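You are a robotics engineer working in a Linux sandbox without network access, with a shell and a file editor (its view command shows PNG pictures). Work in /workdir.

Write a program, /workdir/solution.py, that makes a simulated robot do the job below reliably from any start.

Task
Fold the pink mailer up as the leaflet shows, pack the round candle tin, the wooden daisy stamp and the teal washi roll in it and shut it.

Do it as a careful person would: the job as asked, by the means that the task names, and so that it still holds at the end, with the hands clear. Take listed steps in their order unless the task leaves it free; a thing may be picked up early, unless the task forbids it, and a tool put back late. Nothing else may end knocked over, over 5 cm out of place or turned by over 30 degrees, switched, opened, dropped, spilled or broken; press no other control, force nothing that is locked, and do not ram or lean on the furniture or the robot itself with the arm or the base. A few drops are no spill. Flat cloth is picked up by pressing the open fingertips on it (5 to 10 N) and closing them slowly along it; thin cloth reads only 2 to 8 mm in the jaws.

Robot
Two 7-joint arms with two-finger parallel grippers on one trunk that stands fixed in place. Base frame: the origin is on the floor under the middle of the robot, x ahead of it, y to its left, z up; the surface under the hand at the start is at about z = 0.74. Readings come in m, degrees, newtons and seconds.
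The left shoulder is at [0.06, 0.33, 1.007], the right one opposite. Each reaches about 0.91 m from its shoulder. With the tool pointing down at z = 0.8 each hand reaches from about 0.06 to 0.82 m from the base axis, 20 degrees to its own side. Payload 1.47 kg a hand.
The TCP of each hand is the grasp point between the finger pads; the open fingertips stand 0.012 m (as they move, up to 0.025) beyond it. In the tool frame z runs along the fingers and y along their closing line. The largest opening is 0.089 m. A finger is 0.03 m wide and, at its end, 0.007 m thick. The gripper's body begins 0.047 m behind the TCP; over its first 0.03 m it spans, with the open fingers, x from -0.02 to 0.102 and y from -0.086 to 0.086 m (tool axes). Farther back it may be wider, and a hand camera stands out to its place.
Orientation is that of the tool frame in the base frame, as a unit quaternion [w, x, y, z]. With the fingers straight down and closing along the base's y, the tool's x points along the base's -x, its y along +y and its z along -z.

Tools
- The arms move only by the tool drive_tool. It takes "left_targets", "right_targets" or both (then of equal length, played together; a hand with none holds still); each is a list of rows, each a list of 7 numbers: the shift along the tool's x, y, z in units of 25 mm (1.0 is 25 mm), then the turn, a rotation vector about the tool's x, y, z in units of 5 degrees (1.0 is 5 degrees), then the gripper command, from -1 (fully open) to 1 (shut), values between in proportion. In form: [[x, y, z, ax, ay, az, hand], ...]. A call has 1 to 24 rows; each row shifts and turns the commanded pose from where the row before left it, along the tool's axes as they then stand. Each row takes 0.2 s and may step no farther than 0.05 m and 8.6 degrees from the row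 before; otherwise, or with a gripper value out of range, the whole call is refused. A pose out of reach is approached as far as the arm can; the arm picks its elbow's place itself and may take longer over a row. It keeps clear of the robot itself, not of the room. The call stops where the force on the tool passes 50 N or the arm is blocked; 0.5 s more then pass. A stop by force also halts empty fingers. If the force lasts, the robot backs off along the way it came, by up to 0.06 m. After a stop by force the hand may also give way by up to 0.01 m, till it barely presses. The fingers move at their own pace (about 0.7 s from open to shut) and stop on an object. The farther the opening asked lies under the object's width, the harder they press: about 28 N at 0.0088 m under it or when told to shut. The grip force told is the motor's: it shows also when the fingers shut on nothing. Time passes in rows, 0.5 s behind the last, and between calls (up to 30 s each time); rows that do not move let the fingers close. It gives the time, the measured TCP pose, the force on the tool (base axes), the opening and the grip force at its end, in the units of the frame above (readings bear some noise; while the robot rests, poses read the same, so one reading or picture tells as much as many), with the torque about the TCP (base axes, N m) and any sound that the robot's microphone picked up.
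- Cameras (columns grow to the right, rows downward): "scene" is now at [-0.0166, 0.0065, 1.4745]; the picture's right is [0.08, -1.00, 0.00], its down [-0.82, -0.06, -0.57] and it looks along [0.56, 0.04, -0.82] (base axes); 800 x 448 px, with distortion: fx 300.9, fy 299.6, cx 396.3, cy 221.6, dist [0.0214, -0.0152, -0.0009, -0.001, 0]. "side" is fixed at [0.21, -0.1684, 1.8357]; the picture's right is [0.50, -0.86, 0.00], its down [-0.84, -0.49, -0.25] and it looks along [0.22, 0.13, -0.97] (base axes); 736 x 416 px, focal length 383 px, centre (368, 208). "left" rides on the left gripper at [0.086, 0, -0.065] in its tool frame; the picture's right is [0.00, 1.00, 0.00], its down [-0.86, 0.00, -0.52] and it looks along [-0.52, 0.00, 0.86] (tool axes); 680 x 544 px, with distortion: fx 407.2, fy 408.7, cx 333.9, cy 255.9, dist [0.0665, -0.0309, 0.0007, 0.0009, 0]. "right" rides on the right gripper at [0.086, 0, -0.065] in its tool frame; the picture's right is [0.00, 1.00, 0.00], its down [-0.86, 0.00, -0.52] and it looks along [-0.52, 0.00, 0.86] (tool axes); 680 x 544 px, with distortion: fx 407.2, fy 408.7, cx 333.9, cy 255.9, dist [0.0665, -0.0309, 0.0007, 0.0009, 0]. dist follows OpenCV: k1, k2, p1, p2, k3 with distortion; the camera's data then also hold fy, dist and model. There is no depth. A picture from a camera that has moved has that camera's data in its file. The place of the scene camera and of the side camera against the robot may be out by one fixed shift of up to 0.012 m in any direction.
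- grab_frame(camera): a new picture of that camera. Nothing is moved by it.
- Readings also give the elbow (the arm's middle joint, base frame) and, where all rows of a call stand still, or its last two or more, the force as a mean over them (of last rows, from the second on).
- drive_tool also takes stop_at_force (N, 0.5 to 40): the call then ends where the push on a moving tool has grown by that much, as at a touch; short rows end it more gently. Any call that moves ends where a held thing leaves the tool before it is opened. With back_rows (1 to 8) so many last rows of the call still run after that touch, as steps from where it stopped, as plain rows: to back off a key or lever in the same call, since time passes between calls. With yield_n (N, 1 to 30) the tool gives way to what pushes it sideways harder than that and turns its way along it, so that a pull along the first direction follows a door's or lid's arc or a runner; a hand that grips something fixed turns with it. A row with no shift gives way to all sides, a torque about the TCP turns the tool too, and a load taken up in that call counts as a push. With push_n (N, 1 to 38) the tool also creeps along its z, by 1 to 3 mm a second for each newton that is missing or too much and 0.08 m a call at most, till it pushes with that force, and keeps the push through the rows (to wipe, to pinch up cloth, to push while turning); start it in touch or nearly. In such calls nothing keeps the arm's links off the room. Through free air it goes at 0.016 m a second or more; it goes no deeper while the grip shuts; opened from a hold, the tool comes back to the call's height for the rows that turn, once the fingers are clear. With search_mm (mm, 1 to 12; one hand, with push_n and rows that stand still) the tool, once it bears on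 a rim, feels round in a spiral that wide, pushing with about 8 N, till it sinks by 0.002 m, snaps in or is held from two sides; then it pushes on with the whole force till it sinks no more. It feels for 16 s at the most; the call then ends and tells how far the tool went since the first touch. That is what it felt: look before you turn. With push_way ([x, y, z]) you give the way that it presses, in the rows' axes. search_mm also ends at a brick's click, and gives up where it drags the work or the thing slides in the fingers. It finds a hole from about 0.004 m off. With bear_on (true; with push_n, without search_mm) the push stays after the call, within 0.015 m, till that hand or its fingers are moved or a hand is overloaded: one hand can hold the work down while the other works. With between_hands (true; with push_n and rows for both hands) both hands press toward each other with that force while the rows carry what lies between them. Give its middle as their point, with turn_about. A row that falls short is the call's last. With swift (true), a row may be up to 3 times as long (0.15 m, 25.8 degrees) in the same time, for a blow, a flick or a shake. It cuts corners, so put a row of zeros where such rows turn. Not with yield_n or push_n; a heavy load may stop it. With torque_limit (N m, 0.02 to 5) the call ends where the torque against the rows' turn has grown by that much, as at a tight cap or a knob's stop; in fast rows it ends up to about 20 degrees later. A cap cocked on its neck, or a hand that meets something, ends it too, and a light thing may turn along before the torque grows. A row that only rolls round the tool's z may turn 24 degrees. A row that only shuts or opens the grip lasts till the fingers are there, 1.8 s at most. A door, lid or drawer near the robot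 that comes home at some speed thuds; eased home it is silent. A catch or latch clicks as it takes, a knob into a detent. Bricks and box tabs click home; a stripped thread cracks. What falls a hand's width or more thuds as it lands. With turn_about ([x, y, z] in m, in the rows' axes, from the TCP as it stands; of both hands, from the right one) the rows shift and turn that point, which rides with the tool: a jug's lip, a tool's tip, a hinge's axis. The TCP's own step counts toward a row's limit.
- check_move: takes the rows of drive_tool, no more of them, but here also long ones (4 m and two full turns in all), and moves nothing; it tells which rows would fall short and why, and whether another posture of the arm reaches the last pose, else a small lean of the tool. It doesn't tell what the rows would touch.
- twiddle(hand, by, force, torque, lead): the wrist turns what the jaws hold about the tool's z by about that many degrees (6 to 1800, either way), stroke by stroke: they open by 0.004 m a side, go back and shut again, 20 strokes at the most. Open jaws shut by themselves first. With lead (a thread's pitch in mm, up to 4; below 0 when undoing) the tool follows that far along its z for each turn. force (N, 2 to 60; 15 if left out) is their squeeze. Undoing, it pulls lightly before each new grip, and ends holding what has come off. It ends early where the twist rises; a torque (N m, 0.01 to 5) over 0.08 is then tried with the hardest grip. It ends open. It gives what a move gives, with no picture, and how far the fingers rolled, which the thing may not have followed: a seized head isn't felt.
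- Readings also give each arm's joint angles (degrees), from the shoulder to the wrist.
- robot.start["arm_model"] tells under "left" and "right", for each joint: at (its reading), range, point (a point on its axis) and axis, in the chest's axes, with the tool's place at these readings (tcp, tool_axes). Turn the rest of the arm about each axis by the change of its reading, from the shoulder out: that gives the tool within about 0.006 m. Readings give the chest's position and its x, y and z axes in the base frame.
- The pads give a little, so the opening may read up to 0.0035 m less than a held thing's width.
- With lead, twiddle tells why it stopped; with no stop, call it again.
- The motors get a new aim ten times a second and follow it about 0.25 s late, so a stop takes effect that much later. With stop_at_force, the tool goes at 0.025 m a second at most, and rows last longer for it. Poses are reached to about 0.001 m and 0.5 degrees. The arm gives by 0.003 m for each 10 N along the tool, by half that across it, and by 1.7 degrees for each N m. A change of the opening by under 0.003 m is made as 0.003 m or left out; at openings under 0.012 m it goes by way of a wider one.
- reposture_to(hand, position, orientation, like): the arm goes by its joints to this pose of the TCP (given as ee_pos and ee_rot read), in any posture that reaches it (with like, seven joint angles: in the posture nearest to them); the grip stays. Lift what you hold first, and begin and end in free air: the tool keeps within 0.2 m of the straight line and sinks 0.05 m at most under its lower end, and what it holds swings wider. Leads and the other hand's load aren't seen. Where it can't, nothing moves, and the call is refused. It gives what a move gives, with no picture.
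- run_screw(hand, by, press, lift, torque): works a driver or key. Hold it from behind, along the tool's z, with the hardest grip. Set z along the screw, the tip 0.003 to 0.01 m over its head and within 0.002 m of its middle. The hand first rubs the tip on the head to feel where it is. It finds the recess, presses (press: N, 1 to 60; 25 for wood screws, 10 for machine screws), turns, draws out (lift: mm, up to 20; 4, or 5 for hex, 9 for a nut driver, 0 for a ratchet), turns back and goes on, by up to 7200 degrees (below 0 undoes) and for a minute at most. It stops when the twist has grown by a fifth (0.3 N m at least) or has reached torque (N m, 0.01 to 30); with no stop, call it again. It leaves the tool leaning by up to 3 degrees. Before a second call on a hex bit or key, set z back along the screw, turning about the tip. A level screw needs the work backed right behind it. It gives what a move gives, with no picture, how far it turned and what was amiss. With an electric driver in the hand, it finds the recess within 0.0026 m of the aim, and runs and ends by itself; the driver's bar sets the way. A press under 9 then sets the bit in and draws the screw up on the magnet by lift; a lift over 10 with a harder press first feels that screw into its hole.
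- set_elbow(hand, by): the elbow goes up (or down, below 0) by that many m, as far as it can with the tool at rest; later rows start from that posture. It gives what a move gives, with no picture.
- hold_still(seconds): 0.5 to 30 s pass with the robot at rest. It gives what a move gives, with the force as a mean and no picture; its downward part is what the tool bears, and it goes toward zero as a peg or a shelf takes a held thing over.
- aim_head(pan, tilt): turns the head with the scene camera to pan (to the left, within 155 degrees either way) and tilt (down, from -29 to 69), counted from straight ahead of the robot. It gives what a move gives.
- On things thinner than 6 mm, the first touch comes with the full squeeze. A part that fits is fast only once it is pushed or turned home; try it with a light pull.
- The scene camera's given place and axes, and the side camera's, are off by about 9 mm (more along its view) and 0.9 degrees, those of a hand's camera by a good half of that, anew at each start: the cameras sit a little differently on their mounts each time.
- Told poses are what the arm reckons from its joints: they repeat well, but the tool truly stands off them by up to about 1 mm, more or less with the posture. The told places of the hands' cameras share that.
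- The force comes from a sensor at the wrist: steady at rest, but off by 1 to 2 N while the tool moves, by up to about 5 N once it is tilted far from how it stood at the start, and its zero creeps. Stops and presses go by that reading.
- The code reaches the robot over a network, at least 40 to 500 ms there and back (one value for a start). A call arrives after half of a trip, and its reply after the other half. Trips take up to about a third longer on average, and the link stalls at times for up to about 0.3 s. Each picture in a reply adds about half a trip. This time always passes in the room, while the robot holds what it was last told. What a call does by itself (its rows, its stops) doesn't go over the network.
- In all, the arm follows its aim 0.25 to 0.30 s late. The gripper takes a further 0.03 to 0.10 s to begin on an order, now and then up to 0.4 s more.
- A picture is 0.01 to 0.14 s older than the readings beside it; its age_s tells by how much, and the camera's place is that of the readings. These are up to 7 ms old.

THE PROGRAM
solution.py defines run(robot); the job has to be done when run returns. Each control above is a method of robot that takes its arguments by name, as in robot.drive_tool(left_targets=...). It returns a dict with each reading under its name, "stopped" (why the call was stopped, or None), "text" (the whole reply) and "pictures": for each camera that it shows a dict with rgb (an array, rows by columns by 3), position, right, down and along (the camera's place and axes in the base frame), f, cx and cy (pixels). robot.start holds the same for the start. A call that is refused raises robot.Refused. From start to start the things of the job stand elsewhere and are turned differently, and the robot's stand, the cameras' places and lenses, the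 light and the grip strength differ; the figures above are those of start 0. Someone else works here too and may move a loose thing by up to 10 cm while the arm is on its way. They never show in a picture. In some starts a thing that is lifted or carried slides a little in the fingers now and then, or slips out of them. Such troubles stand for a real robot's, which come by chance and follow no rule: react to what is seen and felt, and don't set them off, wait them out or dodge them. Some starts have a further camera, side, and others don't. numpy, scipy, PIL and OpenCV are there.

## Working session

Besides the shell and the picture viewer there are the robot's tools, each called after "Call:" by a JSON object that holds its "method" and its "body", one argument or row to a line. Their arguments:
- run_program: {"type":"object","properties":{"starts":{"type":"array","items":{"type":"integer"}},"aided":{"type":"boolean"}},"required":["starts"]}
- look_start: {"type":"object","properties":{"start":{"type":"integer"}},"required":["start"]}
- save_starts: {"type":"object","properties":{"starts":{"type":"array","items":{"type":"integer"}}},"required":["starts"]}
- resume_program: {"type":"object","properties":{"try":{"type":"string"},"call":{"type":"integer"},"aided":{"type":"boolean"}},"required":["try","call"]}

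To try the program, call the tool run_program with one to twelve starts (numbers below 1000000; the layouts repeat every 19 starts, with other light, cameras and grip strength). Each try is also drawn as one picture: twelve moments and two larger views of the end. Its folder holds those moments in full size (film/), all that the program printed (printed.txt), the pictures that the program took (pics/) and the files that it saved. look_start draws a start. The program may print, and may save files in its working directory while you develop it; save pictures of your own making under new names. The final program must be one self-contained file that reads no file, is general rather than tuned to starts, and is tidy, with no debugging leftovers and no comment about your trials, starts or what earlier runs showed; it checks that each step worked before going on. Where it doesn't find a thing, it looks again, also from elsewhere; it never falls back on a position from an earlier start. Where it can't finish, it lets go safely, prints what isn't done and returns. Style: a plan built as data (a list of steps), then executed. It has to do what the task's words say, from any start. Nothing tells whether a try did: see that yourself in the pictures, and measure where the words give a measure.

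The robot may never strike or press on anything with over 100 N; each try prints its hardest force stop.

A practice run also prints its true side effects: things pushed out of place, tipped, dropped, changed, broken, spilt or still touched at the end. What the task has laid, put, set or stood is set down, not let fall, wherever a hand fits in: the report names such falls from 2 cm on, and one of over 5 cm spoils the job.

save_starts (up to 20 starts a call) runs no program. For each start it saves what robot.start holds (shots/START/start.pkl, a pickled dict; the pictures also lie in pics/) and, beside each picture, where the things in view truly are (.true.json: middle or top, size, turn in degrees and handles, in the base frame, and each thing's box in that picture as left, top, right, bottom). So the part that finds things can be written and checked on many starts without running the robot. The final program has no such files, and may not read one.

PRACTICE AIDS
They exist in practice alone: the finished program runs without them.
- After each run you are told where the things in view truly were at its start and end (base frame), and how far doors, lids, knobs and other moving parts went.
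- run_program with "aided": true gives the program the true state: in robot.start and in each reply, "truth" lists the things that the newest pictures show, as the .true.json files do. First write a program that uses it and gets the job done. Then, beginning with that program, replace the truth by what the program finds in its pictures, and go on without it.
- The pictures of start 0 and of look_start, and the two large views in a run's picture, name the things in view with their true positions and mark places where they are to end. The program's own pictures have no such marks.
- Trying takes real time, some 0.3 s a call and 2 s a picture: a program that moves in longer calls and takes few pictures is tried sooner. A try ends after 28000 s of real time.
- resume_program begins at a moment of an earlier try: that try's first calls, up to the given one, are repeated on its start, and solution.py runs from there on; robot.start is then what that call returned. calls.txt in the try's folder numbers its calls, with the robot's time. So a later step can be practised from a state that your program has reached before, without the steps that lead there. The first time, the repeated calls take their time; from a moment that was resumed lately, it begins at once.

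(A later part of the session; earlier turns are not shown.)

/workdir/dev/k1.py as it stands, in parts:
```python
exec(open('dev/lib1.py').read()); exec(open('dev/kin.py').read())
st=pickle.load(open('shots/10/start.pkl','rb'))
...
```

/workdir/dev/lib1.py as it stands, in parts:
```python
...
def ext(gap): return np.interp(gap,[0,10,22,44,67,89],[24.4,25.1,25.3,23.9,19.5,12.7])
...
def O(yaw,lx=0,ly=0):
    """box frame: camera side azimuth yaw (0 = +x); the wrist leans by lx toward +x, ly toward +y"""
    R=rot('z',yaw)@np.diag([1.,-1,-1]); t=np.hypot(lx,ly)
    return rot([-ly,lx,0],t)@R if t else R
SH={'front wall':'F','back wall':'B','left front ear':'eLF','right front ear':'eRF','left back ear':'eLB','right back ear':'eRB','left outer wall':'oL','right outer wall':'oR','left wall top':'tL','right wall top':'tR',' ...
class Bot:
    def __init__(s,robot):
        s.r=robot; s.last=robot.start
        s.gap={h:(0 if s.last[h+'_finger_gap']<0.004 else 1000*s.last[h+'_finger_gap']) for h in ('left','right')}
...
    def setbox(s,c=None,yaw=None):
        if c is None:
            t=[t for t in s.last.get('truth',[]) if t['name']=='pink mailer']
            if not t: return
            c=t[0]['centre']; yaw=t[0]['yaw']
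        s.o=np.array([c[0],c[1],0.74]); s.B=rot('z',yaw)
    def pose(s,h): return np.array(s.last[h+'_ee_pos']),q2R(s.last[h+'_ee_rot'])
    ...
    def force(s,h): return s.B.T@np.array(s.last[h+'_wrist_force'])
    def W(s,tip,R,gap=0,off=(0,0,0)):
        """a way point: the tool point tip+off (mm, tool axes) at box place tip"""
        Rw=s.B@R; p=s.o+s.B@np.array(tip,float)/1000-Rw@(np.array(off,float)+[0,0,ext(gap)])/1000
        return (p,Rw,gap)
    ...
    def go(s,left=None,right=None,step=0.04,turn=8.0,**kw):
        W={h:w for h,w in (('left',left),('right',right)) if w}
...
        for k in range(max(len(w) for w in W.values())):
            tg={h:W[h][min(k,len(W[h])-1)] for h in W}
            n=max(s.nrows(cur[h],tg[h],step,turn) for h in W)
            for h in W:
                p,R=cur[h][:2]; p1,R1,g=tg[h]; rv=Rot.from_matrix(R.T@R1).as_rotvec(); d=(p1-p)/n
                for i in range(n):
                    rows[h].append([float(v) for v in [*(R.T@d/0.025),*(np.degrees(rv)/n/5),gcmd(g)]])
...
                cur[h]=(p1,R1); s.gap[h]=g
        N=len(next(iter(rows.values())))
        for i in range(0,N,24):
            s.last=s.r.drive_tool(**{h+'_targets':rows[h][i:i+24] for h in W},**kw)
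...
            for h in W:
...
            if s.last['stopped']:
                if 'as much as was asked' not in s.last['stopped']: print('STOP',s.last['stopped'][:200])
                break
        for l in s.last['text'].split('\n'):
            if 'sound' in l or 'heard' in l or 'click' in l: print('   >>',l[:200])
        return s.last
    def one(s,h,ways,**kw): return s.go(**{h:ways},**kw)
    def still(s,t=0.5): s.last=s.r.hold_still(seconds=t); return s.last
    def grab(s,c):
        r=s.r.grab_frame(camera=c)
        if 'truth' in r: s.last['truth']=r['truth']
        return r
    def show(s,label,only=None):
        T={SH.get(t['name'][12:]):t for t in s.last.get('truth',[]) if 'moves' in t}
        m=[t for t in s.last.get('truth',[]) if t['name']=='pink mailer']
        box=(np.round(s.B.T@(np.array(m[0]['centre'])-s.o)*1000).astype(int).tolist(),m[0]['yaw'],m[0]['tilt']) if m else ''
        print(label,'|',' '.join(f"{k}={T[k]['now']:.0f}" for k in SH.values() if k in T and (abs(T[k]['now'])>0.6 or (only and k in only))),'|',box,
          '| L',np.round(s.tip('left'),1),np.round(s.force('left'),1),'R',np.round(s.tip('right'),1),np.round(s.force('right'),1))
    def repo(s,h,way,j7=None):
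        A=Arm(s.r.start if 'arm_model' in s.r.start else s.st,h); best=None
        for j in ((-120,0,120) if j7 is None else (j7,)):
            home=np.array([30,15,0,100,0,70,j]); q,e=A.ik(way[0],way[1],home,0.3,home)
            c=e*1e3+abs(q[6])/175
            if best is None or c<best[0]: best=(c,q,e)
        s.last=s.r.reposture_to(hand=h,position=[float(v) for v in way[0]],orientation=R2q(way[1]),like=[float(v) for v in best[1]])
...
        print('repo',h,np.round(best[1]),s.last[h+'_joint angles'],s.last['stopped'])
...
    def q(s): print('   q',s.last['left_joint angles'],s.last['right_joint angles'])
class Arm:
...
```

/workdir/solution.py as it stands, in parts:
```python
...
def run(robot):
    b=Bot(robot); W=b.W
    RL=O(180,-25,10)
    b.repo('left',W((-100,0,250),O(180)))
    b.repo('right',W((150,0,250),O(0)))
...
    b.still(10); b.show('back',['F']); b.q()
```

```bash
cd /workdir; python3 - <<'E'
s=open('dev/lib1.py').read()
s=s.replace("""        s.setbox()
""","""        s.setbox(); s.cmd={h:s.pose(h) for h in s.gap}
""")
s=s.replace("cur={h:s.pose(h) for h in W}; rows={h:[] for h in W}","cur={h:s.cmd[h] for h in W}; rows={h:[] for h in W}; path={h:[s.cmd[h]] for h in W}")
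s=s.replace("""                    R=R@Rot.from_rotvec(rv/n).as_matrix()
""","""                    R=R@Rot.from_rotvec(rv/n).as_matrix(); path[h].append((p+d*(i+1),R))
""")
s=s.replace("""            if s.last['stopped']:
                if 'as much""","""            st=s.last['stopped']
            for h in W:
                s.cmd[h]=path[h][min(N,i+24)]
                if st and "row's line" in st:
                    pm,Rm=s.pose(h); best=None
                    for a,c in zip(path[h][i:i+24],path[h][i+1:i+25]):
                        d=c[0]-a[0]; f=np.clip((pm-a[0])@d/max(d@d,1e-12),0,1); e=np.linalg.norm(a[0]+f*d-pm)
                        if best is None or e<best[0]: best=(e,a[0]+f*d,a[1]@Rot.from_rotvec(f*Rot.from_matrix(a[1].T@c[1]).as_rotvec()).as_matrix())
                    s.cmd[h]=best[1:]
                elif st: s.cmd[h]=s.pose(h)
                elif 'push_n' in kw:
                    pm,Rm=s.pose(h); w=s.cmd[h][1]@np.array(kw.get('push_way',[0,0,1.]))
                    s.cmd[h]=(s.cmd[h][0]+w*((pm-s.cmd[h][0])@w+kw['push_n']*0.00025),s.cmd[h][1])
            if s.last['stopped']:
                if 'as much""")
s=s.replace("""        print('repo',h""","""        s.cmd[h]=s.pose(h)
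        print('repo',h""")
s=s.replace("""    def q(s):""","""    def sync(s,h): s.cmd[h]=s.pose(h)
    def ctip(s,h,off=(0,0,0)):
        p,R=s.cmd[h]; return s.B.T@(p+R@(np.array(off,float)+[0,0,ext(s.gap[h])])/1000-s.o)*1000
    def mtip(s,h,off=(0,0,0)):
        p,R=s.pose(h); return s.B.T@(p+R@(np.array(off,float)+[0,0,ext(s.gap[h])])/1000-s.o)*1000
    def by(s,h,d,gap=None):
        p,R=s.cmd[h]; return (p+s.B@np.array(d,float)/1000,R,s.gap[h] if gap is None else gap)
    def hold(s,h,n=10):
        s.one(h,[s.by(h,(0,0,-20))],step=0.002,stop_at_force=3)
        s.one(h,[s.by(h,(0,0,-n*0.3))])
    def q(s):""")
open('dev/lib1.py','w').write(s)
E
cat dev/lib1.py > solution.py; cat >> solution.py <<'E'
def run(robot):
    b=Bot(robot); W=b.W
    RL=O(180,-25,10)
    b.repo('left',W((-100,0,250),O(180)))
    b.repo('right',W((150,0,250),O(0)))
    RR=O(0,0,-12); g=60; off=(0,g/2,0)
    b.go(left=[W((-50,25,60),RL)],right=[W((60,-122,60),RR,g,off)]); b.q()
    b.go(left=[W((-50,25,15),RL)],right=[W((60,-119,6),RR,g,off)]); b.q()
    b.hold('left',12); b.show('hold')
    b.go(right=[b.by('right',(0,0,-10))],step=0.001,stop_at_force=1.5); print('table',b.ctip('right',off),b.mtip('right',off),b.force('right'))
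    b.go(right=[b.by('right',(0,10,0.2))],step=0.0005,stop_at_force=3); print('edge',b.ctip('right',off),b.mtip('right',off),b.force('right'))
    t=b.ctip('right',off); L=57.5
    b.go(right=[b.by('right',(0,0.8,0))]); print('edge',b.ctip('right',off),b.mtip('right',off),b.force('right'))
    for a in (2,4,6,10,15,20,30,40,50,60,70,80,90):
        c,s=np.cos(np.radians(a)),np.sin(np.radians(a)); Lr=L-0.8-min(a,30)*0.25
        b.go(right=[W((60,t[1]+L-Lr*c,t[2]+Lr*s),RR,g,off)],step=0.003); b.show(f'a{a} {np.round(b.ctip("right",off)-b.mtip("right",off),1)}',['F'])
        if a in (2,30): b.grab('right')
    b.go(right=[b.by('right',(0,-40,0),88)],step=0.004); b.grab('right'); b.show('back',['F'])
    b.still(10); b.show('back',['F']); b.q()
E
```

```text
(no output)
```

Call:
{"method": "run_program", "body": {
  "starts": [10],
  "aided": true
}}

```text
start 10: the program ran to its end; ended at 54 s after 27 calls; force stops 0; side effects: wj mailer is still touched; picture: runs/006_start10/film.png
truly, at the start (base frame, m): pink mailer middle [0.484, -0.014, 0.741], turned -90.0 degrees; round candle tin middle [0.559, -0.463, 0.751], turned 125.0 degrees; pink mailer inside top [0.488, -0.014, 0.743], turned -90.0 degrees; wooden daisy stamp middle [0.558, 0.318, 0.749], turned 98.0 degrees; washi roll middle [0.74, -0.199, 0.748], turned 161.0 degrees; pink mailer left outer wall middle [0.483, 0.114, 0.741], turned to -0.0 degrees (shut 90.0, open 0.0); pink mailer left wall top middle [0.483, 0.146, 0.741], turned to 0.0 degrees (shut 90.0, open 0.0); pink mailer left front ear middle [0.399, 0.106, 0.741], turned to -0.0 degrees (shut 90.0, open 0.0); pink mailer left inner wall middle [0.483, 0.178, 0.741], turned to 0.0 degrees (shut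 90.0, open 0.0); pink mailer right inner wall middle [0.485, -0.205, 0.741], turned to 0.0 degrees (shut 90.0, open 0.0); washi roll middle [0.47, 0.26, 0.748], turned 0.0 degrees; pink mailer left back ear middle [0.567, 0.106, 0.741], turned to 0.0 degrees (shut 90.0, open 0.0); pink mailer right wall top middle [0.484, -0.174, 0.741], turned to 0.0 degrees (shut 90.0, open 0.0); pink mailer right front ear middle [0.4, -0.134, 0.741], turned to -0.0 degrees (shut 90.0, open 0.0); pink mailer front wall middle [0.399, -0.014, 0.741], turned to 0.0 degrees (shut 90.0, open 0.0); pink mailer right outer wall middle [0.484, -0.141, 0.741], turned to -0.0 degrees (shut 90.0, open 0.0)
truly, at the end (base frame, m): pink mailer middle [0.484, -0.014, 0.741], turned -90.0 degrees; round candle tin middle [0.559, -0.463, 0.751], turned 125.0 degrees; pink mailer inside top [0.488, -0.014, 0.743], turned -90.0 degrees; wooden daisy stamp middle [0.558, 0.318, 0.749], turned 98.0 degrees; washi roll middle [0.74, -0.199, 0.748], turned 161.0 degrees; pink mailer left outer wall middle [0.484, 0.114, 0.742], turned to 0.0 degrees (shut 90.0, open 0.0); pink mailer left back ear middle [0.568, 0.106, 0.742], turned to 0.0 degrees (shut 90.0, open 0.0); pink mailer back wall middle [0.57, -0.014, 0.741], turned to -0.0 degrees (shut 90.0, open 0.0); pink mailer right front ear middle [0.4, -0.134, 0.742], turned to -0.0 degrees (shut 90.0, open 0.0); pink mailer front wall middle [0.399, -0.014, 0.742], turned to 0.0 degrees (shut 90.0, open 0.0); pink mailer left wall top middle [0.483, 0.146, 0.742], turned to -0.0 degrees (shut 90.0, open 0.0); pink mailer right outer wall middle [0.485, -0.141, 0.742], turned to 0.0 degrees (shut 90.0, open 0.0); pink mailer left front ear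 middle [0.399, 0.106, 0.742], turned to 0.0 degrees (shut 90.0, open 0.0); pink mailer left inner wall middle [0.483, 0.178, 0.742], turned to -0.0 degrees (shut 90.0, open 0.0); pink mailer right wall top middle [0.485, -0.174, 0.742], turned to -0.0 degrees (shut 90.0, open 0.0); pink mailer left lid wing middle [0.654, 0.095, 0.742], turned to 0.0 degrees (shut 90.0, open 0.0)
truly, parts that move: pink mailer left outer wall turns from 90 (shut) to 0 (open) degrees: -0 at the start, -0 to -0 on the way, 0 at the end; pink mailer left wall top turns from 90 (shut) to 0 (open) degrees: 0 at the start, 0 to 0 on the way, -0 at the end; pink mailer left front ear turns from 90 (shut) to 0 (open) degrees: -0 at the start, -0 to -0 on the way, 0 at the end; pink mailer left inner wall turns from 90 (shut) to 0 (open) degrees: 0 at the start, 0 to 0 on the way, -0 at the end; pink mailer right inner wall turns from 90 (shut) to 0 (open) degrees: 0 at the start, 0 to 0 on the way, 0 at the end; pink mailer left back ear turns from 90 (shut) to 0 (open) degrees: 0 at the start, 0 to 0 on the way, 0 at the end; pink mailer right wall top turns from 90 (shut) to 0 (open) degrees: 0 at the start, 0 to 0 on the way, -0 at the end; pink mailer right front ear turns from 90 (shut) to 0 (open) degrees: -0 at the start, -0 to -0 on the way, -0 at the end
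[26.4, 29.2, -2.7, 113.1, 42.0, 44.9, 82.0] [31.0, 9.2, 6.4, 146.5, -29.5, 17.0, 155.0]
hold |  | ([0, 0, 1], -90.0, 0) | L [-49.5  24.2   9. ] [-0.8 -1.5  6.6] R [ 60.1 -90.8  12.1] [-0.1 -0.2 -0.1]
table [  60.         -119.            0.77890384] [  59.69448419 -120.01939529    0.8804731 ] [-0.1 -0.3  1. ]
edge [  60.         -119.            0.77890384] [  59.72806667 -119.85670158    0.8158739 ] [-0.  -1.4  0.6]
edge [  60.         -118.2           0.77890384] [  59.72806667 -119.75670158    0.7158739 ] [-0.2 -2.6  0.6]
a2 [ 0.2  0.3 -0.1] | F=0 | ([0, 0, 1], -90.0, 0) | L [-49.6  24.2   9.6] [0.6 0.9 0.2] R [ 59.9 -88.6   9. ] [-0.1 -0.1  0.1]
a4 [ 0.   0.4 -0.2] | F=0 | ([0, 0, 1], -90.0, 0) | L [-49.6  24.2   9.6] [0.4 0.9 0.1] R [ 60.  -88.1  11. ] [-0.  -0.2 -0.1]
a6 [-0.1  1.2  0.5] | F=0 | ([0, 0, 1], -90.0, 0) | L [-49.6  24.2   9.6] [0.4 0.7 0.3] R [ 60.1 -88.3  12.2] [0. 0. 0.]
a10 [-0.   0.9  0.2] | F=0 | ([0, 0, 1], -90.0, 0) | L [-49.6  24.2   9.7] [0.5 0.7 0.1] R [ 60.1 -86.5  16.1] [-0.3 -0.3 -0.3]
a15 [-0.3  1.  -0.1] | F=0 | ([0, 0, 1], -90.0, 0) | L [-49.6  24.2   9.6] [0.4 0.6 0.3] R [ 60.3 -84.3  20.7] [-0.1 -0.2 -0.3]
a20 [ 0.4  0.3 -0.3] | F=0 | ([0, 0, 1], -90.0, 0) | L [-49.5  24.2   9.7] [0.5 0.6 0.2] R [ 59.6 -81.1  24.9] [-0.2 -0.1 -0.3]
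a30 [0.1 0.5 0.2] | F=0 | ([0, 0, 1], -90.0, 0) | L [-49.5  24.2   9.7] [0.4 0.6 0.2] R [ 59.9 -75.3  31.3] [-0.  -0.2 -0.1]
a40 [-0.3  0.8  0.3] | F=0 | ([0, 0, 1], -90.0, 0) | L [-49.5  24.2   9.7] [0.5 0.8 0.1] R [ 60.3 -70.7  38.2] [-0.2 -0.4 -0.2]
a50 [0.2 0.9 0.5] | F=0 | ([0, 0, 1], -90.0, 0) | L [-49.5  24.2   9.7] [0.4 0.7 0.2] R [ 59.8 -64.7  44.2] [ 0.1 -0.1 -0.1]
a60 [-0.3  1.1  0.3] | F=0 | ([0, 0, 1], -90.0, 0) | L [-49.5  24.2   9.7] [0.4 0.6 0.3] R [ 60.3 -57.9  49.2] [-0.2 -0.2  0. ]
a70 [-0.1  0.6  0.4] | F=0 | ([0, 0, 1], -90.0, 0) | L [-49.5  24.2   9.7] [0.3 0.6 0.2] R [ 60.3 -49.5  52.8] [-0.2 -0.3 -0.1]
a80 [-0.3 -0.2  0.1] | F=0 | ([0, 0, 1], -90.0, 0) | L [-49.5  24.2   9.7] [0.4 0.6 0.3] R [ 60.5 -40.5  55.3] [-0.2 -0.3  0. ]
a90 [-0.4  0.4  0.8] | F=0 | ([0, 0, 1], -90.0, 0) | L [-49.5  24.2   9.6] [0.6 0.8 0.1] R [ 60.6 -32.5  55.3] [-0.1 -0.3 -0.2]
back | F=0 | ([0, 0, 1], -90.0, 0) | L [-49.5  24.2   9.7] [ 0.5  0.9 -0.1] R [ 59.8 -74.5  63.2] [-0.  -0.3 -0.1]
back | F=0 | ([0, 0, 1], -90.0, 0) | L [-49.5  24.2   9.7] [0.4 0.7 0.3] R [ 60.1 -74.4  63.2] [-0.  -0.2 -0.1]
   q [26.2, 29.9, -2.5, 112.9, 42.3, 44.5, 81.6] [28.6, 3.6, 9.0, 144.1, -19.4, 24.3, 144.8]
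```

```bash
cd /workdir; cat $(ls -d runs/* | tail -1)/printed.txt | cut -c1-200 | head -12
```

```text
repo left [ 30.   2.  -0. 106.   0.  71. 120.] [38.3, 2.2, -8.6, 106.5, 0.3, 71.2, 119.8] None
repo right [ 26.  -4.  -4. 114.  -0.  70. 112.] [31.2, -4.4, -9.6, 114.0, -0.7, 70.1, 111.8] None
   q [27.1, 23.9, -4.1, 113.0, 38.9, 49.5, 86.0] [35.9, -0.8, 3.8, 146.9, -17.7, 25.9, 145.2]
   q [26.4, 29.2, -2.7, 113.1, 42.0, 44.9, 82.0] [31.0, 9.2, 6.4, 146.5, -29.5, 17.0, 155.0]
hold |  | ([0, 0, 1], -90.0, 0) | L [-49.5  24.2   9. ] [-0.8 -1.5  6.6] R [ 60.1 -90.8  12.1] [-0.1 -0.2 -0.1]
table [  60.         -119.            0.77890384] [  59.69448419 -120.01939529    0.8804731 ] [-0.1 -0.3  1. ]
edge [  60.         -119.            0.77890384] [  59.72806667 -119.85670158    0.8158739 ] [-0.  -1.4  0.6]
edge [  60.         -118.2           0.77890384] [  59.72806667 -119.75670158    0.7158739 ] [-0.2 -2.6  0.6]
a2 [ 0.2  0.3 -0.1] | F=0 | ([0, 0, 1], -90.0, 0) | L [-49.6  24.2   9.6] [0.6 0.9 0.2] R [ 59.9 -88.6   9. ] [-0.1 -0.1  0.1]
a4 [ 0.   0.4 -0.2] | F=0 | ([0, 0, 1], -90.0, 0) | L [-49.6  24.2   9.6] [0.4 0.9 0.1] R [ 60.  -88.1  11. ] [-0.  -0.2 -0.1]
a6 [-0.1  1.2  0.5] | F=0 | ([0, 0, 1], -90.0, 0) | L [-49.6  24.2   9.6] [0.4 0.7 0.3] R [ 60.1 -88.3  12.2] [0. 0. 0.]
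a10 [-0.   0.9  0.2] | F=0 | ([0, 0, 1], -90.0, 0) | L [-49.6  24.2   9.7] [0.5 0.7 0.1] R [ 60.1 -86.5  16.1] [-0.3 -0.3 -0.3]
```

```bash
cd /workdir; python3 - <<'E'
s=open('dev/lib1.py').read()
s=s.replace("""        s.one(h,[s.by(h,(0,0,-n*0.3))])
""","""        s.one(h,[s.by(h,(0,0,0))]*4,push_n=n,bear_on=True,push_way=[float(v) for v in s.cmd[h][1].T@[0,0,-1.]])
    def ang(s,k):
        T={SH.get(t['name'][12:]):t for t in s.last.get('truth',[]) if 'moves' in t}
        return T[k]['now'] if k in T else None
""")
open('dev/lib1.py','w').write(s)
E
cat dev/lib1.py > solution.py; cat >> solution.py <<'E'
def run(robot):
    b=Bot(robot); W=b.W
    RL=O(180,-25,10)
    b.repo('left',W((-100,0,250),O(180)))
    b.repo('right',W((150,0,250),O(0)))
    b.go(left=[W((-50,25,60),RL)],right=[W((60,-122,60),O(0))])
    b.go(left=[W((-50,25,15),RL)])
    b.hold('left',12); b.show('hold'); b.grab('right')
    for lean,dz,pre in ((-8,0.6,0.8),(-8,0.6,1.5),(-15,0.5,1.5)):
        RR=O(0,0,lean); g=60; off=(0,g/2,0)
        b.go(right=[W((60,-119,30),RR,g,off),W((60,-119,5),RR,g,off)])
        b.go(right=[b.by('right',(0,0,-10))],step=0.001,stop_at_force=1.5); print('table',b.ctip('right',off),b.mtip('right',off),b.force('right'))
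        b.go(right=[b.by('right',(0,0,dz))]); print('hover',b.ctip('right',off),b.mtip('right',off),b.force('right'))
        b.go(right=[b.by('right',(0,10,0))],step=0.0005,stop_at_force=3); print('edge',b.ctip('right',off),b.mtip('right',off),b.force('right'))
        t=b.ctip('right',off); L=57.5
        b.go(right=[b.by('right',(0,pre,0))]); print('edge',b.ctip('right',off),b.mtip('right',off),b.force('right'))
        for a in (2,4,6,10,15,20,30,40,50,60,70,80,90):
            c,s=np.cos(np.radians(a)),np.sin(np.radians(a)); Lr=L-pre-min(a,30)*0.25
            b.go(right=[W((60,t[1]+L-Lr*c,t[2]+Lr*s),RR,g,off)],step=0.003); b.show(f'a{a} {np.round(b.ctip("right",off)-b.mtip("right",off),1)}',['F'])
            if a in (30,): b.grab('right')
            if a==10 and b.ang('F')<3: break
        else: break
    b.go(right=[b.by('right',(0,-40,0),88)],step=0.004); b.grab('right'); b.show('back',['F'])
    b.still(10); b.show('back',['F']); b.q()
E
```

```text
(no output)
```

Call:
{"method": "run_program", "body": {
  "starts": [10],
  "aided": true
}}

```text
start 10: the program ran to its end; ended at 72 s after 37 calls; force stops 0; side effects: wj mailer is still touched; picture: runs/007_start10/film.png
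truly, at the start (base frame, m): pink mailer middle [0.484, -0.014, 0.741], turned -90.0 degrees; round candle tin middle [0.559, -0.463, 0.751], turned 125.0 degrees; pink mailer inside top [0.488, -0.014, 0.743], turned -90.0 degrees; wooden daisy stamp middle [0.558, 0.318, 0.749], turned 98.0 degrees; washi roll middle [0.74, -0.199, 0.748], turned 161.0 degrees; pink mailer left outer wall middle [0.483, 0.114, 0.741], turned to -0.0 degrees (shut 90.0, open 0.0); pink mailer left wall top middle [0.483, 0.146, 0.741], turned to 0.0 degrees (shut 90.0, open 0.0); pink mailer left front ear middle [0.399, 0.106, 0.741], turned to -0.0 degrees (shut 90.0, open 0.0); pink mailer left inner wall middle [0.483, 0.178, 0.741], turned to 0.0 degrees (shut 90.0, open 0.0); pink mailer right inner wall middle [0.485, -0.205, 0.741], turned to 0.0 degrees (shut 90.0, open 0.0); washi roll middle [0.47, 0.26, 0.748], turned 0.0 degrees; pink mailer left back ear middle [0.567, 0.106, 0.741], turned to 0.0 degrees (shut 90.0, open 0.0); pink mailer right wall top middle [0.484, -0.174, 0.741], turned to 0.0 degrees (shut 90.0, open 0.0); pink mailer right front ear middle [0.4, -0.134, 0.741], turned to -0.0 degrees (shut 90.0, open 0.0); pink mailer front wall middle [0.399, -0.014, 0.741], turned to 0.0 degrees (shut 90.0, open 0.0); pink mailer right outer wall middle [0.484, -0.141, 0.741], turned to -0.0 degrees (shut 90.0, open 0.0)
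truly, at the end (base frame, m): pink mailer middle [0.486, -0.015, 0.741], turned -89.0 degrees; round candle tin middle [0.559, -0.463, 0.751], turned 125.0 degrees; pink mailer inside top [0.49, -0.014, 0.743], turned -89.0 degrees; wooden daisy stamp middle [0.558, 0.318, 0.749], turned 98.0 degrees; washi roll middle [0.74, -0.199, 0.748], turned 161.0 degrees; pink mailer left outer wall middle [0.485, 0.113, 0.742], turned to 0.0 degrees (shut 90.0, open 0.0); pink mailer front wall middle [0.401, -0.015, 0.742], turned to -0.0 degrees (shut 90.0, open 0.0); pink mailer right front ear middle [0.403, -0.135, 0.742], turned to 0.0 degrees (shut 90.0, open 0.0); pink mailer left back ear middle [0.569, 0.106, 0.742], turned to 0.0 degrees (shut 90.0, open 0.0); pink mailer back wall middle [0.572, -0.014, 0.741], turned to 0.0 degrees (shut 90.0, open 0.0); pink mailer left wall top middle [0.484, 0.145, 0.742], turned to -0.0 degrees (shut 90.0, open 0.0); pink mailer left front ear middle [0.401, 0.105, 0.742], turned to 0.0 degrees (shut 90.0, open 0.0); pink mailer left inner wall middle [0.484, 0.177, 0.742], turned to -0.0 degrees (shut 90.0, open 0.0); pink mailer right outer wall middle [0.487, -0.142, 0.742], turned to -0.0 degrees (shut 90.0, open 0.0); pink mailer left lid wing middle [0.655, 0.095, 0.742], turned to 0.0 degrees (shut 90.0, open 0.0); pink mailer lid middle [0.655, -0.013, 0.741], turned to -0.0 degrees (shut 90.0, open 0.0)
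truly, parts that move: pink mailer left outer wall turns from 90 (shut) to 0 (open) degrees: -0 at the start, -0 to -0 on the way, 0 at the end; pink mailer left wall top turns from 90 (shut) to 0 (open) degrees: 0 at the start, 0 to 0 on the way, -0 at the end; pink mailer left front ear turns from 90 (shut) to 0 (open) degrees: -0 at the start, -0 to -0 on the way, 0 at the end; pink mailer left inner wall turns from 90 (shut) to 0 (open) degrees: 0 at the start, 0 to 0 on the way, -0 at the end; pink mailer right inner wall turns from 90 (shut) to 0 (open) degrees: 0 at the start, 0 to 0 on the way, 0 at the end; pink mailer left back ear turns from 90 (shut) to 0 (open) degrees: 0 at the start, 0 to 0 on the way, 0 at the end; pink mailer right wall top turns from 90 (shut) to 0 (open) degrees: 0 at the start, 0 to 0 on the way, -0 at the end; pink mailer right front ear turns from 90 (shut) to 0 (open) degrees: -0 at the start, -0 to -0 on the way, 0 at the end
0.3] | F=0 | ([0, 1, 1], -90.0, 0) | L [-49.7  25.6   8.6] [-1.9 -3.3 12.9] R [ 60.2 -84.9  10.4] [-0.  -0.2 -0.1]
a10 [-0.3  0.3 -0.8] | F=0 | ([0, 1, 1], -90.0, 0) | L [-49.7  25.6   8.6] [-1.9 -3.  12.6] R [ 60.3 -84.   14.6] [-0.2 -0.2 -0.2]
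table [  60.         -119.            0.38848152] [  60.06782366 -119.00760065    0.60614245] [-0.2  0.   0.8]
hover [  60.         -119.            0.98848152] [  60.12739382 -119.23573825    0.52754389] [-0.3 -0.2  0. ]
edge [  60.         -112.60779566    0.98848152] [  60.60809648 -112.73577993    0.72748389] [-0.  -0.7 -0.1]
edge [  60.         -111.10779566    0.98848152] [  59.27592023 -111.97059395    1.76555584] [ 0.2 -0.9  2. ]
a2 [0.7 0.6 0.3] | F=-0 | ([0, 2, 1], -89.0, 0) | L [-49.5  26.4   8.7] [-1.4 -1.6 12. ] R [ 59.2 -81.4   6.7] [-0.1 -1.3  0.9]
a4 [0.6 0.3 0.8] | F=-0 | ([0, 2, 1], -89.0, 0) | L [-49.5  26.4   8.7] [-1.5 -1.5 11.9] R [ 59.5 -80.5   8.1] [-0.3 -0.3 -0.3]
a6 [0.5 0.1 0.5] | F=-0 | ([0, 2, 1], -89.0, 0) | L [-49.5  26.4   8.7] [-1.5 -1.6 12. ] R [ 59.6 -79.7  10.3] [-0.1 -0.4 -0.1]
a10 [0.3 0.2 0.3] | F=-0 | ([0, 2, 1], -89.0, 0) | L [-49.5  26.4   8.7] [-1.6 -1.5 12.1] R [ 59.8 -78.3  14.1] [-0.1 -0.2 -0.1]
table [  60.         -119.            1.10637436] [  59.71118521 -119.76750916    1.09248297] [-0.2 -0.3  0. ]
hover [  60.         -119.            1.60637436] [  59.71118521 -119.76750916    1.19248297] [-0.2 -0.3  0. ]
edge [  60.         -111.38421095    1.60637436] [  59.87636005 -111.32839838    3.05938447] [ 0.5 -0.5  1.8]
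edge [  60.         -109.88421095    1.60637436] [  59.8531653  -111.08443795    2.89184838] [ 1.  -2.3  4. ]
a2 [ 0.3 -0.2 -0.3] | F=-0 | ([0, 2, 1], -89.0, 0) | L [-49.4  26.4   8.7] [-1.4 -1.3 11.8] R [ 59.6 -80.2  11.7] [ 0.1 -0.5  0. ]
a4 [ 0.2 -0.7 -0.6] | F=-0 | ([0, 2, 1], -89.0, 0) | L [-49.4  26.4   8.7] [-1.4 -1.5 12. ] R [ 59.7 -79.1  13.9] [-0.1 -0.1 -0.1]
a6 [ 0.2 -0.5  0.2] | F=-0 | ([0, 2, 1], -89.0, 0) | L [-49.4  26.5   8.7] [-1.3 -1.3 11.8] R [ 59.7 -78.6  14.9] [-0.  -0.2 -0.2]
a10 [-0.  -0.7 -0.3] | F=-0 | ([0, 2, 1], -89.0, 0) | L [-49.4  26.5   8.7] [-1.2 -1.4 11.8] R [ 59.9 -76.9  19. ] [-0.1  0.  -0.1]
back | F=-0 | ([0, 2, 1], -89.0, 0) | L [-49.4  26.5   8.7] [-1.3 -1.4 11.7] R [  59.1 -119.9   26.1] [-0.1  0.   0. ]
back | F=-0 | ([1, 2, 1], -89.0, 0) | L [-49.3  26.5   8.7] [-1.2 -1.1 11.7] R [  59.3 -119.8   25.9] [-0.  -0.1  0. ]
   q [26.2, 30.2, -2.4, 112.6, 42.0, 44.1, 81.3] [44.7, 4.8, -4.8, 151.5, -38.0, 15.1, 165.9]
```

```bash
cd /workdir; cat $(ls -d runs/* | tail -1)/printed.txt | cut -c1-200 | head -12
```

```text
repo left [ 30.   2.  -0. 106.   0.  71. 120.] [38.3, 2.4, -8.6, 106.4, 0.3, 71.3, 119.8] None
repo right [ 26.  -4.  -4. 114.  -0.  70. 112.] [30.2, -4.3, -8.4, 113.9, -1.0, 70.2, 112.2] None
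hold |  | ([0, 1, 1], -90.0, 0) | L [-49.8  25.4   8.6] [-1.7 -2.5 11.2] R [  59.7 -122.6   61.1] [-0.  -0.2  0. ]
table [  60.         -119.           -0.31151848] [  60.14042521 -121.03997207   -0.0582498 ] [-0.  -2.8  0.8]
hover [  60.         -119.            0.28848152] [  59.90809648 -119.73577993    0.72748389] [0.1 0.1 0.4]
edge [  60.         -117.60779566    0.28848152] [  60.00809648 -117.73577993    0.52748389] [-0.  -0.3  0.2]
edge [  60.         -116.80779566    0.28848152] [  60.00809648 -116.93577993    0.72748389] [-0.1 -0.3  0. ]
a2 [ 0.3 -0.1  0.2] | F=0 | ([0, 1, 1], -90.0, 0) | L [-49.8  25.5   8.6] [-1.9 -3.2 12.8] R [ 59.7 -86.4   6.1] [-0.3 -0.1 -0.3]
a4 [-0.1 -0.2  0.3] | F=0 | ([0, 1, 1], -90.0, 0) | L [-49.7  25.5   8.6] [-2.  -3.3 13. ] R [ 60.1 -85.7   7.9] [-0.2 -0.1 -0.1]
a6 [-0.2 -0.4 -0.3] | F=0 | ([0, 1, 1], -90.0, 0) | L [-49.7  25.6   8.6] [-1.9 -3.3 12.9] R [ 60.2 -84.9  10.4] [-0.  -0.2 -0.1]
a10 [-0.3  0.3 -0.8] | F=0 | ([0, 1, 1], -90.0, 0) | L [-49.7  25.6   8.6] [-1.9 -3.  12.6] R [ 60.3 -84.   14.6] [-0.2 -0.2 -0.2]
table [  60.         -119.            0.38848152] [  60.06782366 -119.00760065    0.60614245] [-0.2  0.   0.8]
```

```bash
cd /workdir; cat dev/lib1.py > solution.py; cat >> solution.py <<'E'
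def run(robot):
    b=Bot(robot); W=b.W
    RL=O(180,-25,10)
    b.repo('left',W((-100,0,250),O(180)))
    b.repo('right',W((150,0,250),O(0)))
    b.go(left=[W((-50,25,60),RL)],right=[W((230,0,60),O(0))])
    b.go(left=[W((-50,25,15),RL)])
    b.hold('left',25); b.show('hold'); b.grab('right')
    r1=lambda v:np.round(v,1)
    for name,RR,g,off,p0,d in (('narrow side flap',O(0),0,(-15,0,0),(224,0),(-1,0,0)),('narrow ear',O(0),0,(-15,0,0),(151,-82),(-1,0,0)),('pad',O(0,0,-6),60,(0,30,0),(30,-119),(0,1,0))):
        d=np.array(d,float)
        b.go(right=[b.by('right',(0,0,30)),W((*p0,30),RR,g,off),W((*p0,5),RR,g,off)])
        b.go(right=[b.by('right',(0,0,-10))],step=0.001,stop_at_force=1.5); print(name,'table',r1(b.ctip('right',off)),r1(b.mtip('right',off)),b.force('right'))
        b.go(right=[b.by('right',(0,0,0.3))])
        b.go(right=[b.by('right',2*d)],step=0.001)
        for k in range(7):
            b.go(right=[b.by('right',d)],step=0.0005); b.show(f"{r1(b.ctip('right',off))} {r1(b.mtip('right',off))}")
            if b.force('right')@d<-7: break
        b.grab('left'); b.grab('right')
        for k in range(6):
            b.go(right=[b.by('right',np.array([0,0,1.5])+0.2*d)],step=0.0005); b.show(f"up {r1(b.ctip('right',off))} {r1(b.mtip('right',off))}")
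        b.go(right=[b.by('right',-10*d)]); b.show('off')
E
```

```text
(no output)
```

Call:
{"method": "run_program", "body": {
  "starts": [10],
  "aided": true
}}

```text
start 10: the program ran to its end; ended at 91 s after 65 calls; force stops 0; side effects: wj mailer is still touched; picture: runs/008_start10/film.png
truly, at the start (base frame, m): pink mailer middle [0.484, -0.014, 0.741], turned -90.0 degrees; round candle tin middle [0.559, -0.463, 0.751], turned 125.0 degrees; pink mailer inside top [0.488, -0.014, 0.743], turned -90.0 degrees; wooden daisy stamp middle [0.558, 0.318, 0.749], turned 98.0 degrees; washi roll middle [0.74, -0.199, 0.748], turned 161.0 degrees; pink mailer left outer wall middle [0.483, 0.114, 0.741], turned to -0.0 degrees (shut 90.0, open 0.0); pink mailer left wall top middle [0.483, 0.146, 0.741], turned to 0.0 degrees (shut 90.0, open 0.0); pink mailer left front ear middle [0.399, 0.106, 0.741], turned to -0.0 degrees (shut 90.0, open 0.0); pink mailer left inner wall middle [0.483, 0.178, 0.741], turned to 0.0 degrees (shut 90.0, open 0.0); pink mailer right inner wall middle [0.485, -0.205, 0.741], turned to 0.0 degrees (shut 90.0, open 0.0); washi roll middle [0.47, 0.26, 0.748], turned 0.0 degrees; pink mailer left back ear middle [0.567, 0.106, 0.741], turned to 0.0 degrees (shut 90.0, open 0.0); pink mailer right wall top middle [0.484, -0.174, 0.741], turned to 0.0 degrees (shut 90.0, open 0.0); pink mailer right front ear middle [0.4, -0.134, 0.741], turned to -0.0 degrees (shut 90.0, open 0.0); pink mailer front wall middle [0.399, -0.014, 0.741], turned to 0.0 degrees (shut 90.0, open 0.0); pink mailer right outer wall middle [0.484, -0.141, 0.741], turned to -0.0 degrees (shut 90.0, open 0.0)
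truly, at the end (base frame, m): pink mailer middle [0.488, -0.013, 0.741], turned -91.0 degrees; round candle tin middle [0.559, -0.463, 0.751], turned 125.0 degrees; pink mailer inside top [0.492, -0.013, 0.743], turned -91.0 degrees; wooden daisy stamp middle [0.558, 0.318, 0.749], turned 98.0 degrees; washi roll middle [0.74, -0.199, 0.748], turned 161.0 degrees; pink mailer front wall middle [0.403, -0.012, 0.742], turned to 1.0 degrees (shut 90.0, open 0.0); pink mailer left outer wall middle [0.49, 0.114, 0.742], turned to 0.0 degrees (shut 90.0, open 0.0); pink mailer left back ear middle [0.574, 0.105, 0.742], turned to 0.0 degrees (shut 90.0, open 0.0); pink mailer back wall middle [0.573, -0.015, 0.741], turned to 0.0 degrees (shut 90.0, open 0.0); pink mailer right front ear middle [0.402, -0.132, 0.742], turned to -0.0 degrees (shut 90.0, open 0.0); pink mailer left wall top middle [0.49, 0.146, 0.742], turned to -0.0 degrees (shut 90.0, open 0.0); pink mailer left front ear middle [0.406, 0.108, 0.742], turned to 0.0 degrees (shut 90.0, open 0.0); pink mailer left inner wall middle [0.491, 0.178, 0.742], turned to -0.0 degrees (shut 90.0, open 0.0); pink mailer right outer wall middle [0.486, -0.141, 0.742], turned to 0.5 degrees (shut 90.0, open 0.0); pink mailer left lid wing middle [0.66, 0.092, 0.742], turned to 0.0 degrees (shut 90.0, open 0.0); pink mailer lid middle [0.657, -0.016, 0.742], turned to -0.0 degrees (shut 90.0, open 0.0)
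truly, parts that move: pink mailer left outer wall turns from 90 (shut) to 0 (open) degrees: -0 at the start, -0 to -0 on the way, 0 at the end; pink mailer left wall top turns from 90 (shut) to 0 (open) degrees: 0 at the start, 0 to 0 on the way, -0 at the end; pink mailer left front ear turns from 90 (shut) to 0 (open) degrees: -0 at the start, -0 to -0 on the way, 0 at the end; pink mailer left inner wall turns from 90 (shut) to 0 (open) degrees: 0 at the start, 0 to 0 on the way, -0 at the end; pink mailer right inner wall turns from 90 (shut) to 0 (open) degrees: 0 at the start, 0 to 2.4 on the way, 1.1 at the end; pink mailer left back ear turns from 90 (shut) to 0 (open) degrees: 0 at the start, 0 to 0 on the way, 0 at the end; pink mailer right wall top turns from 90 (shut) to 0 (open) degrees: 0 at the start, 0 to 2.6 on the way, 1 at the end; pink mailer right front ear turns from 90 (shut) to 0 (open) degrees: -0 at the start, -0 to 9.4 on the way, -0 at the end
.    8.9] [143.8 -84.7   8.3] | eRF=9 tR=1 iR=1 | ([-1, 3, 1], -91.0, 0) | L [-49.3  29.7   8.5] [-3.7 -3.3 23.9] R [158.8 -84.7   8.4] [ 7.5 -1.5  0.2]
off | tR=1 iR=1 | ([-1, 3, 1], -91.0, 0) | L [-49.3  29.7   8.5] [-3.8 -3.7 24.9] R [164.7 -82.7   9.9] [-0.2 -0.2 -0.1]
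pad table [  30.  -119.     0.3] [  26.5 -120.6    0.4] [-0.2 -0.3 -0.1]
[  30.  -116.     0.6] [  27.6 -117.5    0.3] |  | ([-1, 3, 1], -91.0, 0) | L [-49.2  29.8   8.5] [-3.4 -3.2 23.9] R [ 27.5 -87.7   3.4] [-0.1 -0.4  0.4]
[  30.  -115.     0.6] [  26.9 -116.3    0.7] |  | ([-1, 3, 1], -91.0, 0) | L [-49.2  29.8   8.5] [-3.5 -3.2 24. ] R [ 26.8 -86.5   3.8] [-0.  -0.3  0.2]
[  30.  -114.     0.6] [  26.8 -115.6    0.2] |  | ([-1, 3, 1], -91.0, 0) | L [-49.2  29.8   8.5] [-3.4 -3.3 24. ] R [ 26.7 -85.8   3.4] [-0.2 -0.6  1. ]
[  30.  -113.     0.6] [  26.9 -114.6    0.7] |  | ([-1, 3, 1], -91.0, 0) | L [-49.2  29.8   8.5] [-3.3 -3.2 24. ] R [ 26.8 -84.8   3.8] [-0.1 -0.2 -0.1]
[  30.  -112.     0.6] [  26.6 -114.     0.4] |  | ([-1, 3, 1], -91.0, 0) | L [-49.2  29.8   8.5] [-3.4 -3.2 23.9] R [ 26.5 -84.2   3.6] [-0.4 -0.8  1.3]
[  30.  -111.     0.6] [  26.7 -112.2    0.5] |  | ([-1, 3, 1], -91.0, 0) | L [-49.4  30.    8.6] [-3.3 -3.1 23.9] R [ 26.6 -82.4   3.7] [-0.1 -0.6  0. ]
[  30.  -110.     0.6] [  26.7 -112.1    0.4] |  | ([-1, 3, 1], -91.0, 0) | L [-49.3  30.    8.6] [-3.2 -3.  23.6] R [ 26.7 -82.2   3.5] [ 0.2 -1.7  1.9]
up [  30.  -109.8    2.1] [  27.1 -111.9    1.1] | F=1 | ([-1, 3, 1], -91.0, 0) | L [-49.3  30.    8.6] [-3.  -3.  23.7] R [ 27.1 -82.1   4.3] [-0.  -2.3 -0.6]
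up [  30.  -109.6    3.6] [  27.3 -111.9    3. ] | F=3 | ([-1, 4, 1], -91.0, 0) | L [-49.3  30.    8.6] [-3.  -2.8 23.6] R [ 27.3 -82.1   6.2] [ 0.2 -2.7 -1.1]
up [  30.  -109.4    5.1] [  27.  -110.4    4.2] | F=1 | ([-1, 4, 1], -91.0, 0) | L [-49.2  30.2   8.6] [-2.8 -2.7 23.5] R [ 26.9 -80.5   7.4] [-0.2 -0.2  0.1]
up [  30.  -109.2    6.6] [  27.  -110.3    5.3] | F=1 | ([-1, 4, 1], -91.0, 0) | L [-49.2  30.2   8.6] [-3.  -2.8 23.5] R [ 27.  -80.5   8.4] [ 0.1 -0.1  0. ]
up [  30.  -109.     8.1] [  27.1 -110.2    6.7] | F=1 | ([-1, 4, 1], -91.0, 0) | L [-49.2  30.2   8.6] [-2.9 -2.7 23.3] R [ 27.1 -80.4   9.8] [ 0.1 -0.2  0.1]
up [  30.  -108.8    9.6] [  27.  -109.7    8.6] | F=1 | ([-1, 4, 1], -91.0, 0) | L [-49.2  30.2   8.6] [-2.8 -2.7 23.6] R [ 27.  -79.9  11.7] [ 0.1 -0.3 -0.1]
off | F=1 | ([-1, 4, 1], -91.0, 0) | L [-49.2  30.2   8.6] [-3.6 -3.6 25.4] R [ 27.  -90.   12.5] [ 0.2 -0.  -0.1]
```

```bash
cd /workdir; cat $(ls -d runs/* | tail -1)/printed.txt | sed 's/| L.* R \[[^]]*\]//' | cut -c1-200 
```

```text
repo left [ 30.   2.  -0. 106.   0.  71. 120.] [38.3, 2.2, -8.5, 106.6, 0.2, 71.2, 119.6] None
repo right [ 26.  -4.  -4. 114.  -0.  70. 112.] [32.6, -4.2, -10.8, 113.7, -1.0, 70.5, 112.2] None
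hold |  | ([1, 1, 1], -90.0, 0)  [-0.1 -0.4  0. ]
narrow side flap table [224.    0.   -0.2] [223.1  -1.   -0.2] [-0.1 -0.1  0. ]
[221.    0.    0.1] [220.9  -1.3  -0.1] |  | ([1, 2, 1], -90.0, 0)  [ 0.1 -0.2 -0.1]
[220.    0.    0.1] [219.1  -1.   -0.1] |  | ([1, 2, 1], -90.0, 0)  [ 0.5  0.2 -0.2]
[219.    0.    0.1] [219.1  -1.1   0.3] |  | ([1, 2, 1], -90.0, 0)  [ 2.4  0.8 -0.2]
[218.    0.    0.1] [219.2  -1.1  -0.2] |  | ([1, 2, 1], -90.0, 0)  [3.8 0.3 0.6]
[217.    0.    0.1] [219.1  -1.2  -0.1] |  | ([1, 2, 1], -90.0, 0)  [ 5.3  0.7 -0.1]
[216.    0.    0.1] [219.1  -1.2  -0.2] |  | ([1, 2, 1], -90.0, 0)  [ 6.8  0.6 -0.1]
[215.    0.    0.1] [219.   -1.3  -0.2] |  | ([1, 2, 1], -90.0, 0)  [8.3 0.3 0.4]
up [214.8   0.    1.6] [219.   -1.5   0.6] |  | ([1, 2, 1], -90.0, 0)  [ 8.3  0.6 -0.1]
up [214.6   0.    3.1] [219.1  -1.2   2. ] | oR=1 | ([0, 2, 1], -90.0, 0)  [ 8.3  0.6 -0.2]
up [214.4   0.    4.6] [218.4  -1.7   3.8] | oR=1 tR=1 | ([0, 2, 1], -90.0, 0)  [ 8.2 -0.3  0.2]
up [214.2   0.    6.1] [218.5  -1.5   5.1] | oR=1 tR=1 iR=1 | ([0, 2, 1], -90.0, 0)  [ 9.6 -0.5  0.2]
up [214.    0.    7.6] [218.4  -1.6   6.3] | oR=1 tR=2 iR=2 | ([0, 2, 1], -90.0, 0)  [ 9.6 -0.5  0.1]
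up [213.8   0.    9.1] [218.1  -1.8   7.4] | oR=1 tR=3 iR=2 | ([0, 2, 1], -90.0, 0)  [ 9.6 -0.7  0.4]
off | oR=1 tR=1 iR=1 | ([0, 2, 1], -90.0, 0)  [-0.2 -0.2 -0.2]
narrow ear table [151.  -82.   -0.4] [149.  -84.3  -0.4] [-0.5 -0.2 -0.1]
[148.  -82.   -0.1] [147.1 -83.4  -0.1] | oR=1 tR=1 iR=1 | ([0, 2, 1], -90.0, 0)  [ 2.2 -0.8  0.3]
[147.  -82.   -0.1] [147.1 -83.4  -0.1] | oR=1 tR=1 iR=1 | ([0, 2, 1], -90.0, 0)  [4.5 0.4 0.2]
[146.  -82.   -0.1] [146.8 -83.3   0.1] | oR=1 tR=1 iR=1 | ([0, 2, 1], -90.0, 0)  [6.  0.1 0.7]
[145.  -82.   -0.1] [146.8 -83.4   0.1] | oR=1 tR=1 iR=1 | ([0, 2, 1], -90.0, 0)  [ 5.9 -0.   0.7]
[144.  -82.   -0.1] [146.  -83.9  -0.2] | tR=1 iR=1 | ([0, 3, 1], -91.0, 0)  [ 8.2 -1.9  2.3]
up [143.8 -82.    1.4] [145.7 -84.1   0. ] | tR=1 iR=1 | ([0, 3, 1], -91.0, 0)  [ 7.6 -1.1  0.1]
up [143.6 -82.    2.9] [145.6 -83.9   1.9] | eRF=2 tR=1 iR=1 | ([0, 3, 1], -91.0, 0)  [ 7.2 -1.2  0.1]
up [143.4 -82.    4.4] [145.3 -84.1   3.2] | eRF=4 tR=1 iR=1 | ([-1, 3, 1], -91.0, 0)  [ 7.8 -1.1  0.1]
up [143.2 -82.    5.9] [145.1 -84.2   4.8] | eRF=5 tR=1 iR=1 | ([-1, 3, 1], -91.0, 0)  [ 7.8 -1.3  0.2]
up [143.  -82.    7.4] [144.  -84.4   6.3] | eRF=7 tR=1 iR=1 | ([-1, 3, 1], -91.0, 0)  [ 8.5 -1.7  0.2]
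up [142.8 -82.    8.9] [143.8 -84.7   8.3] | eRF=9 tR=1 iR=1 | ([-1, 3, 1], -91.0, 0)  [ 7.5 -1.5  0.2]
off | tR=1 iR=1 | ([-1, 3, 1], -91.0, 0)  [-0.2 -0.2 -0.1]
pad table [  30.  -119.     0.3] [  26.5 -120.6    0.4] [-0.2 -0.3 -0.1]
[  30.  -116.     0.6] [  27.6 -117.5    0.3] |  | ([-1, 3, 1], -91.0, 0)  [-0.1 -0.4  0.4]
[  30.  -115.     0.6] [  26.9 -116.3    0.7] |  | ([-1, 3, 1], -91.0, 0)  [-0.  -0.3  0.2]
[  30.  -114.     0.6] [  26.8 -115.6    0.2] |  | ([-1, 3, 1], -91.0, 0)  [-0.2 -0.6  1. ]
[  30.  -113.     0.6] [  26.9 -114.6    0.7] |  | ([-1, 3, 1], -91.0, 0)  [-0.1 -0.2 -0.1]
[  30.  -112.     0.6] [  26.6 -114.     0.4] |  | ([-1, 3, 1], -91.0, 0)  [-0.4 -0.8  1.3]
[  30.  -111.     0.6] [  26.7 -112.2    0.5] |  | ([-1, 3, 1], -91.0, 0)  [-0.1 -0.6  0. ]
[  30.  -110.     0.6] [  26.7 -112.1    0.4] |  | ([-1, 3, 1], -91.0, 0)  [ 0.2 -1.7  1.9]
up [  30.  -109.8    2.1] [  27.1 -111.9    1.1] | F=1 | ([-1, 3, 1], -91.0, 0)  [-0.  -2.3 -0.6]
up [  30.  -109.6    3.6] [  27.3 -111.9    3. ] | F=3 | ([-1, 4, 1], -91.0, 0)  [ 0.2 -2.7 -1.1]
up [  30.  -109.4    5.1] [  27.  -110.4    4.2] | F=1 | ([-1, 4, 1], -91.0, 0)  [-0.2 -0.2  0.1]
up [  30.  -109.2    6.6] [  27.  -110.3    5.3] | F=1 | ([-1, 4, 1], -91.0, 0)  [ 0.1 -0.1  0. ]
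up [  30.  -109.     8.1] [  27.1 -110.2    6.7] | F=1 | ([-1, 4, 1], -91.0, 0)  [ 0.1 -0.2  0.1]
up [  30.  -108.8    9.6] [  27.  -109.7    8.6] | F=1 | ([-1, 4, 1], -91.0, 0)  [ 0.1 -0.3 -0.1]
off | F=1 | ([-1, 4, 1], -91.0, 0)  [ 0.2 -0.  -0.1]
```

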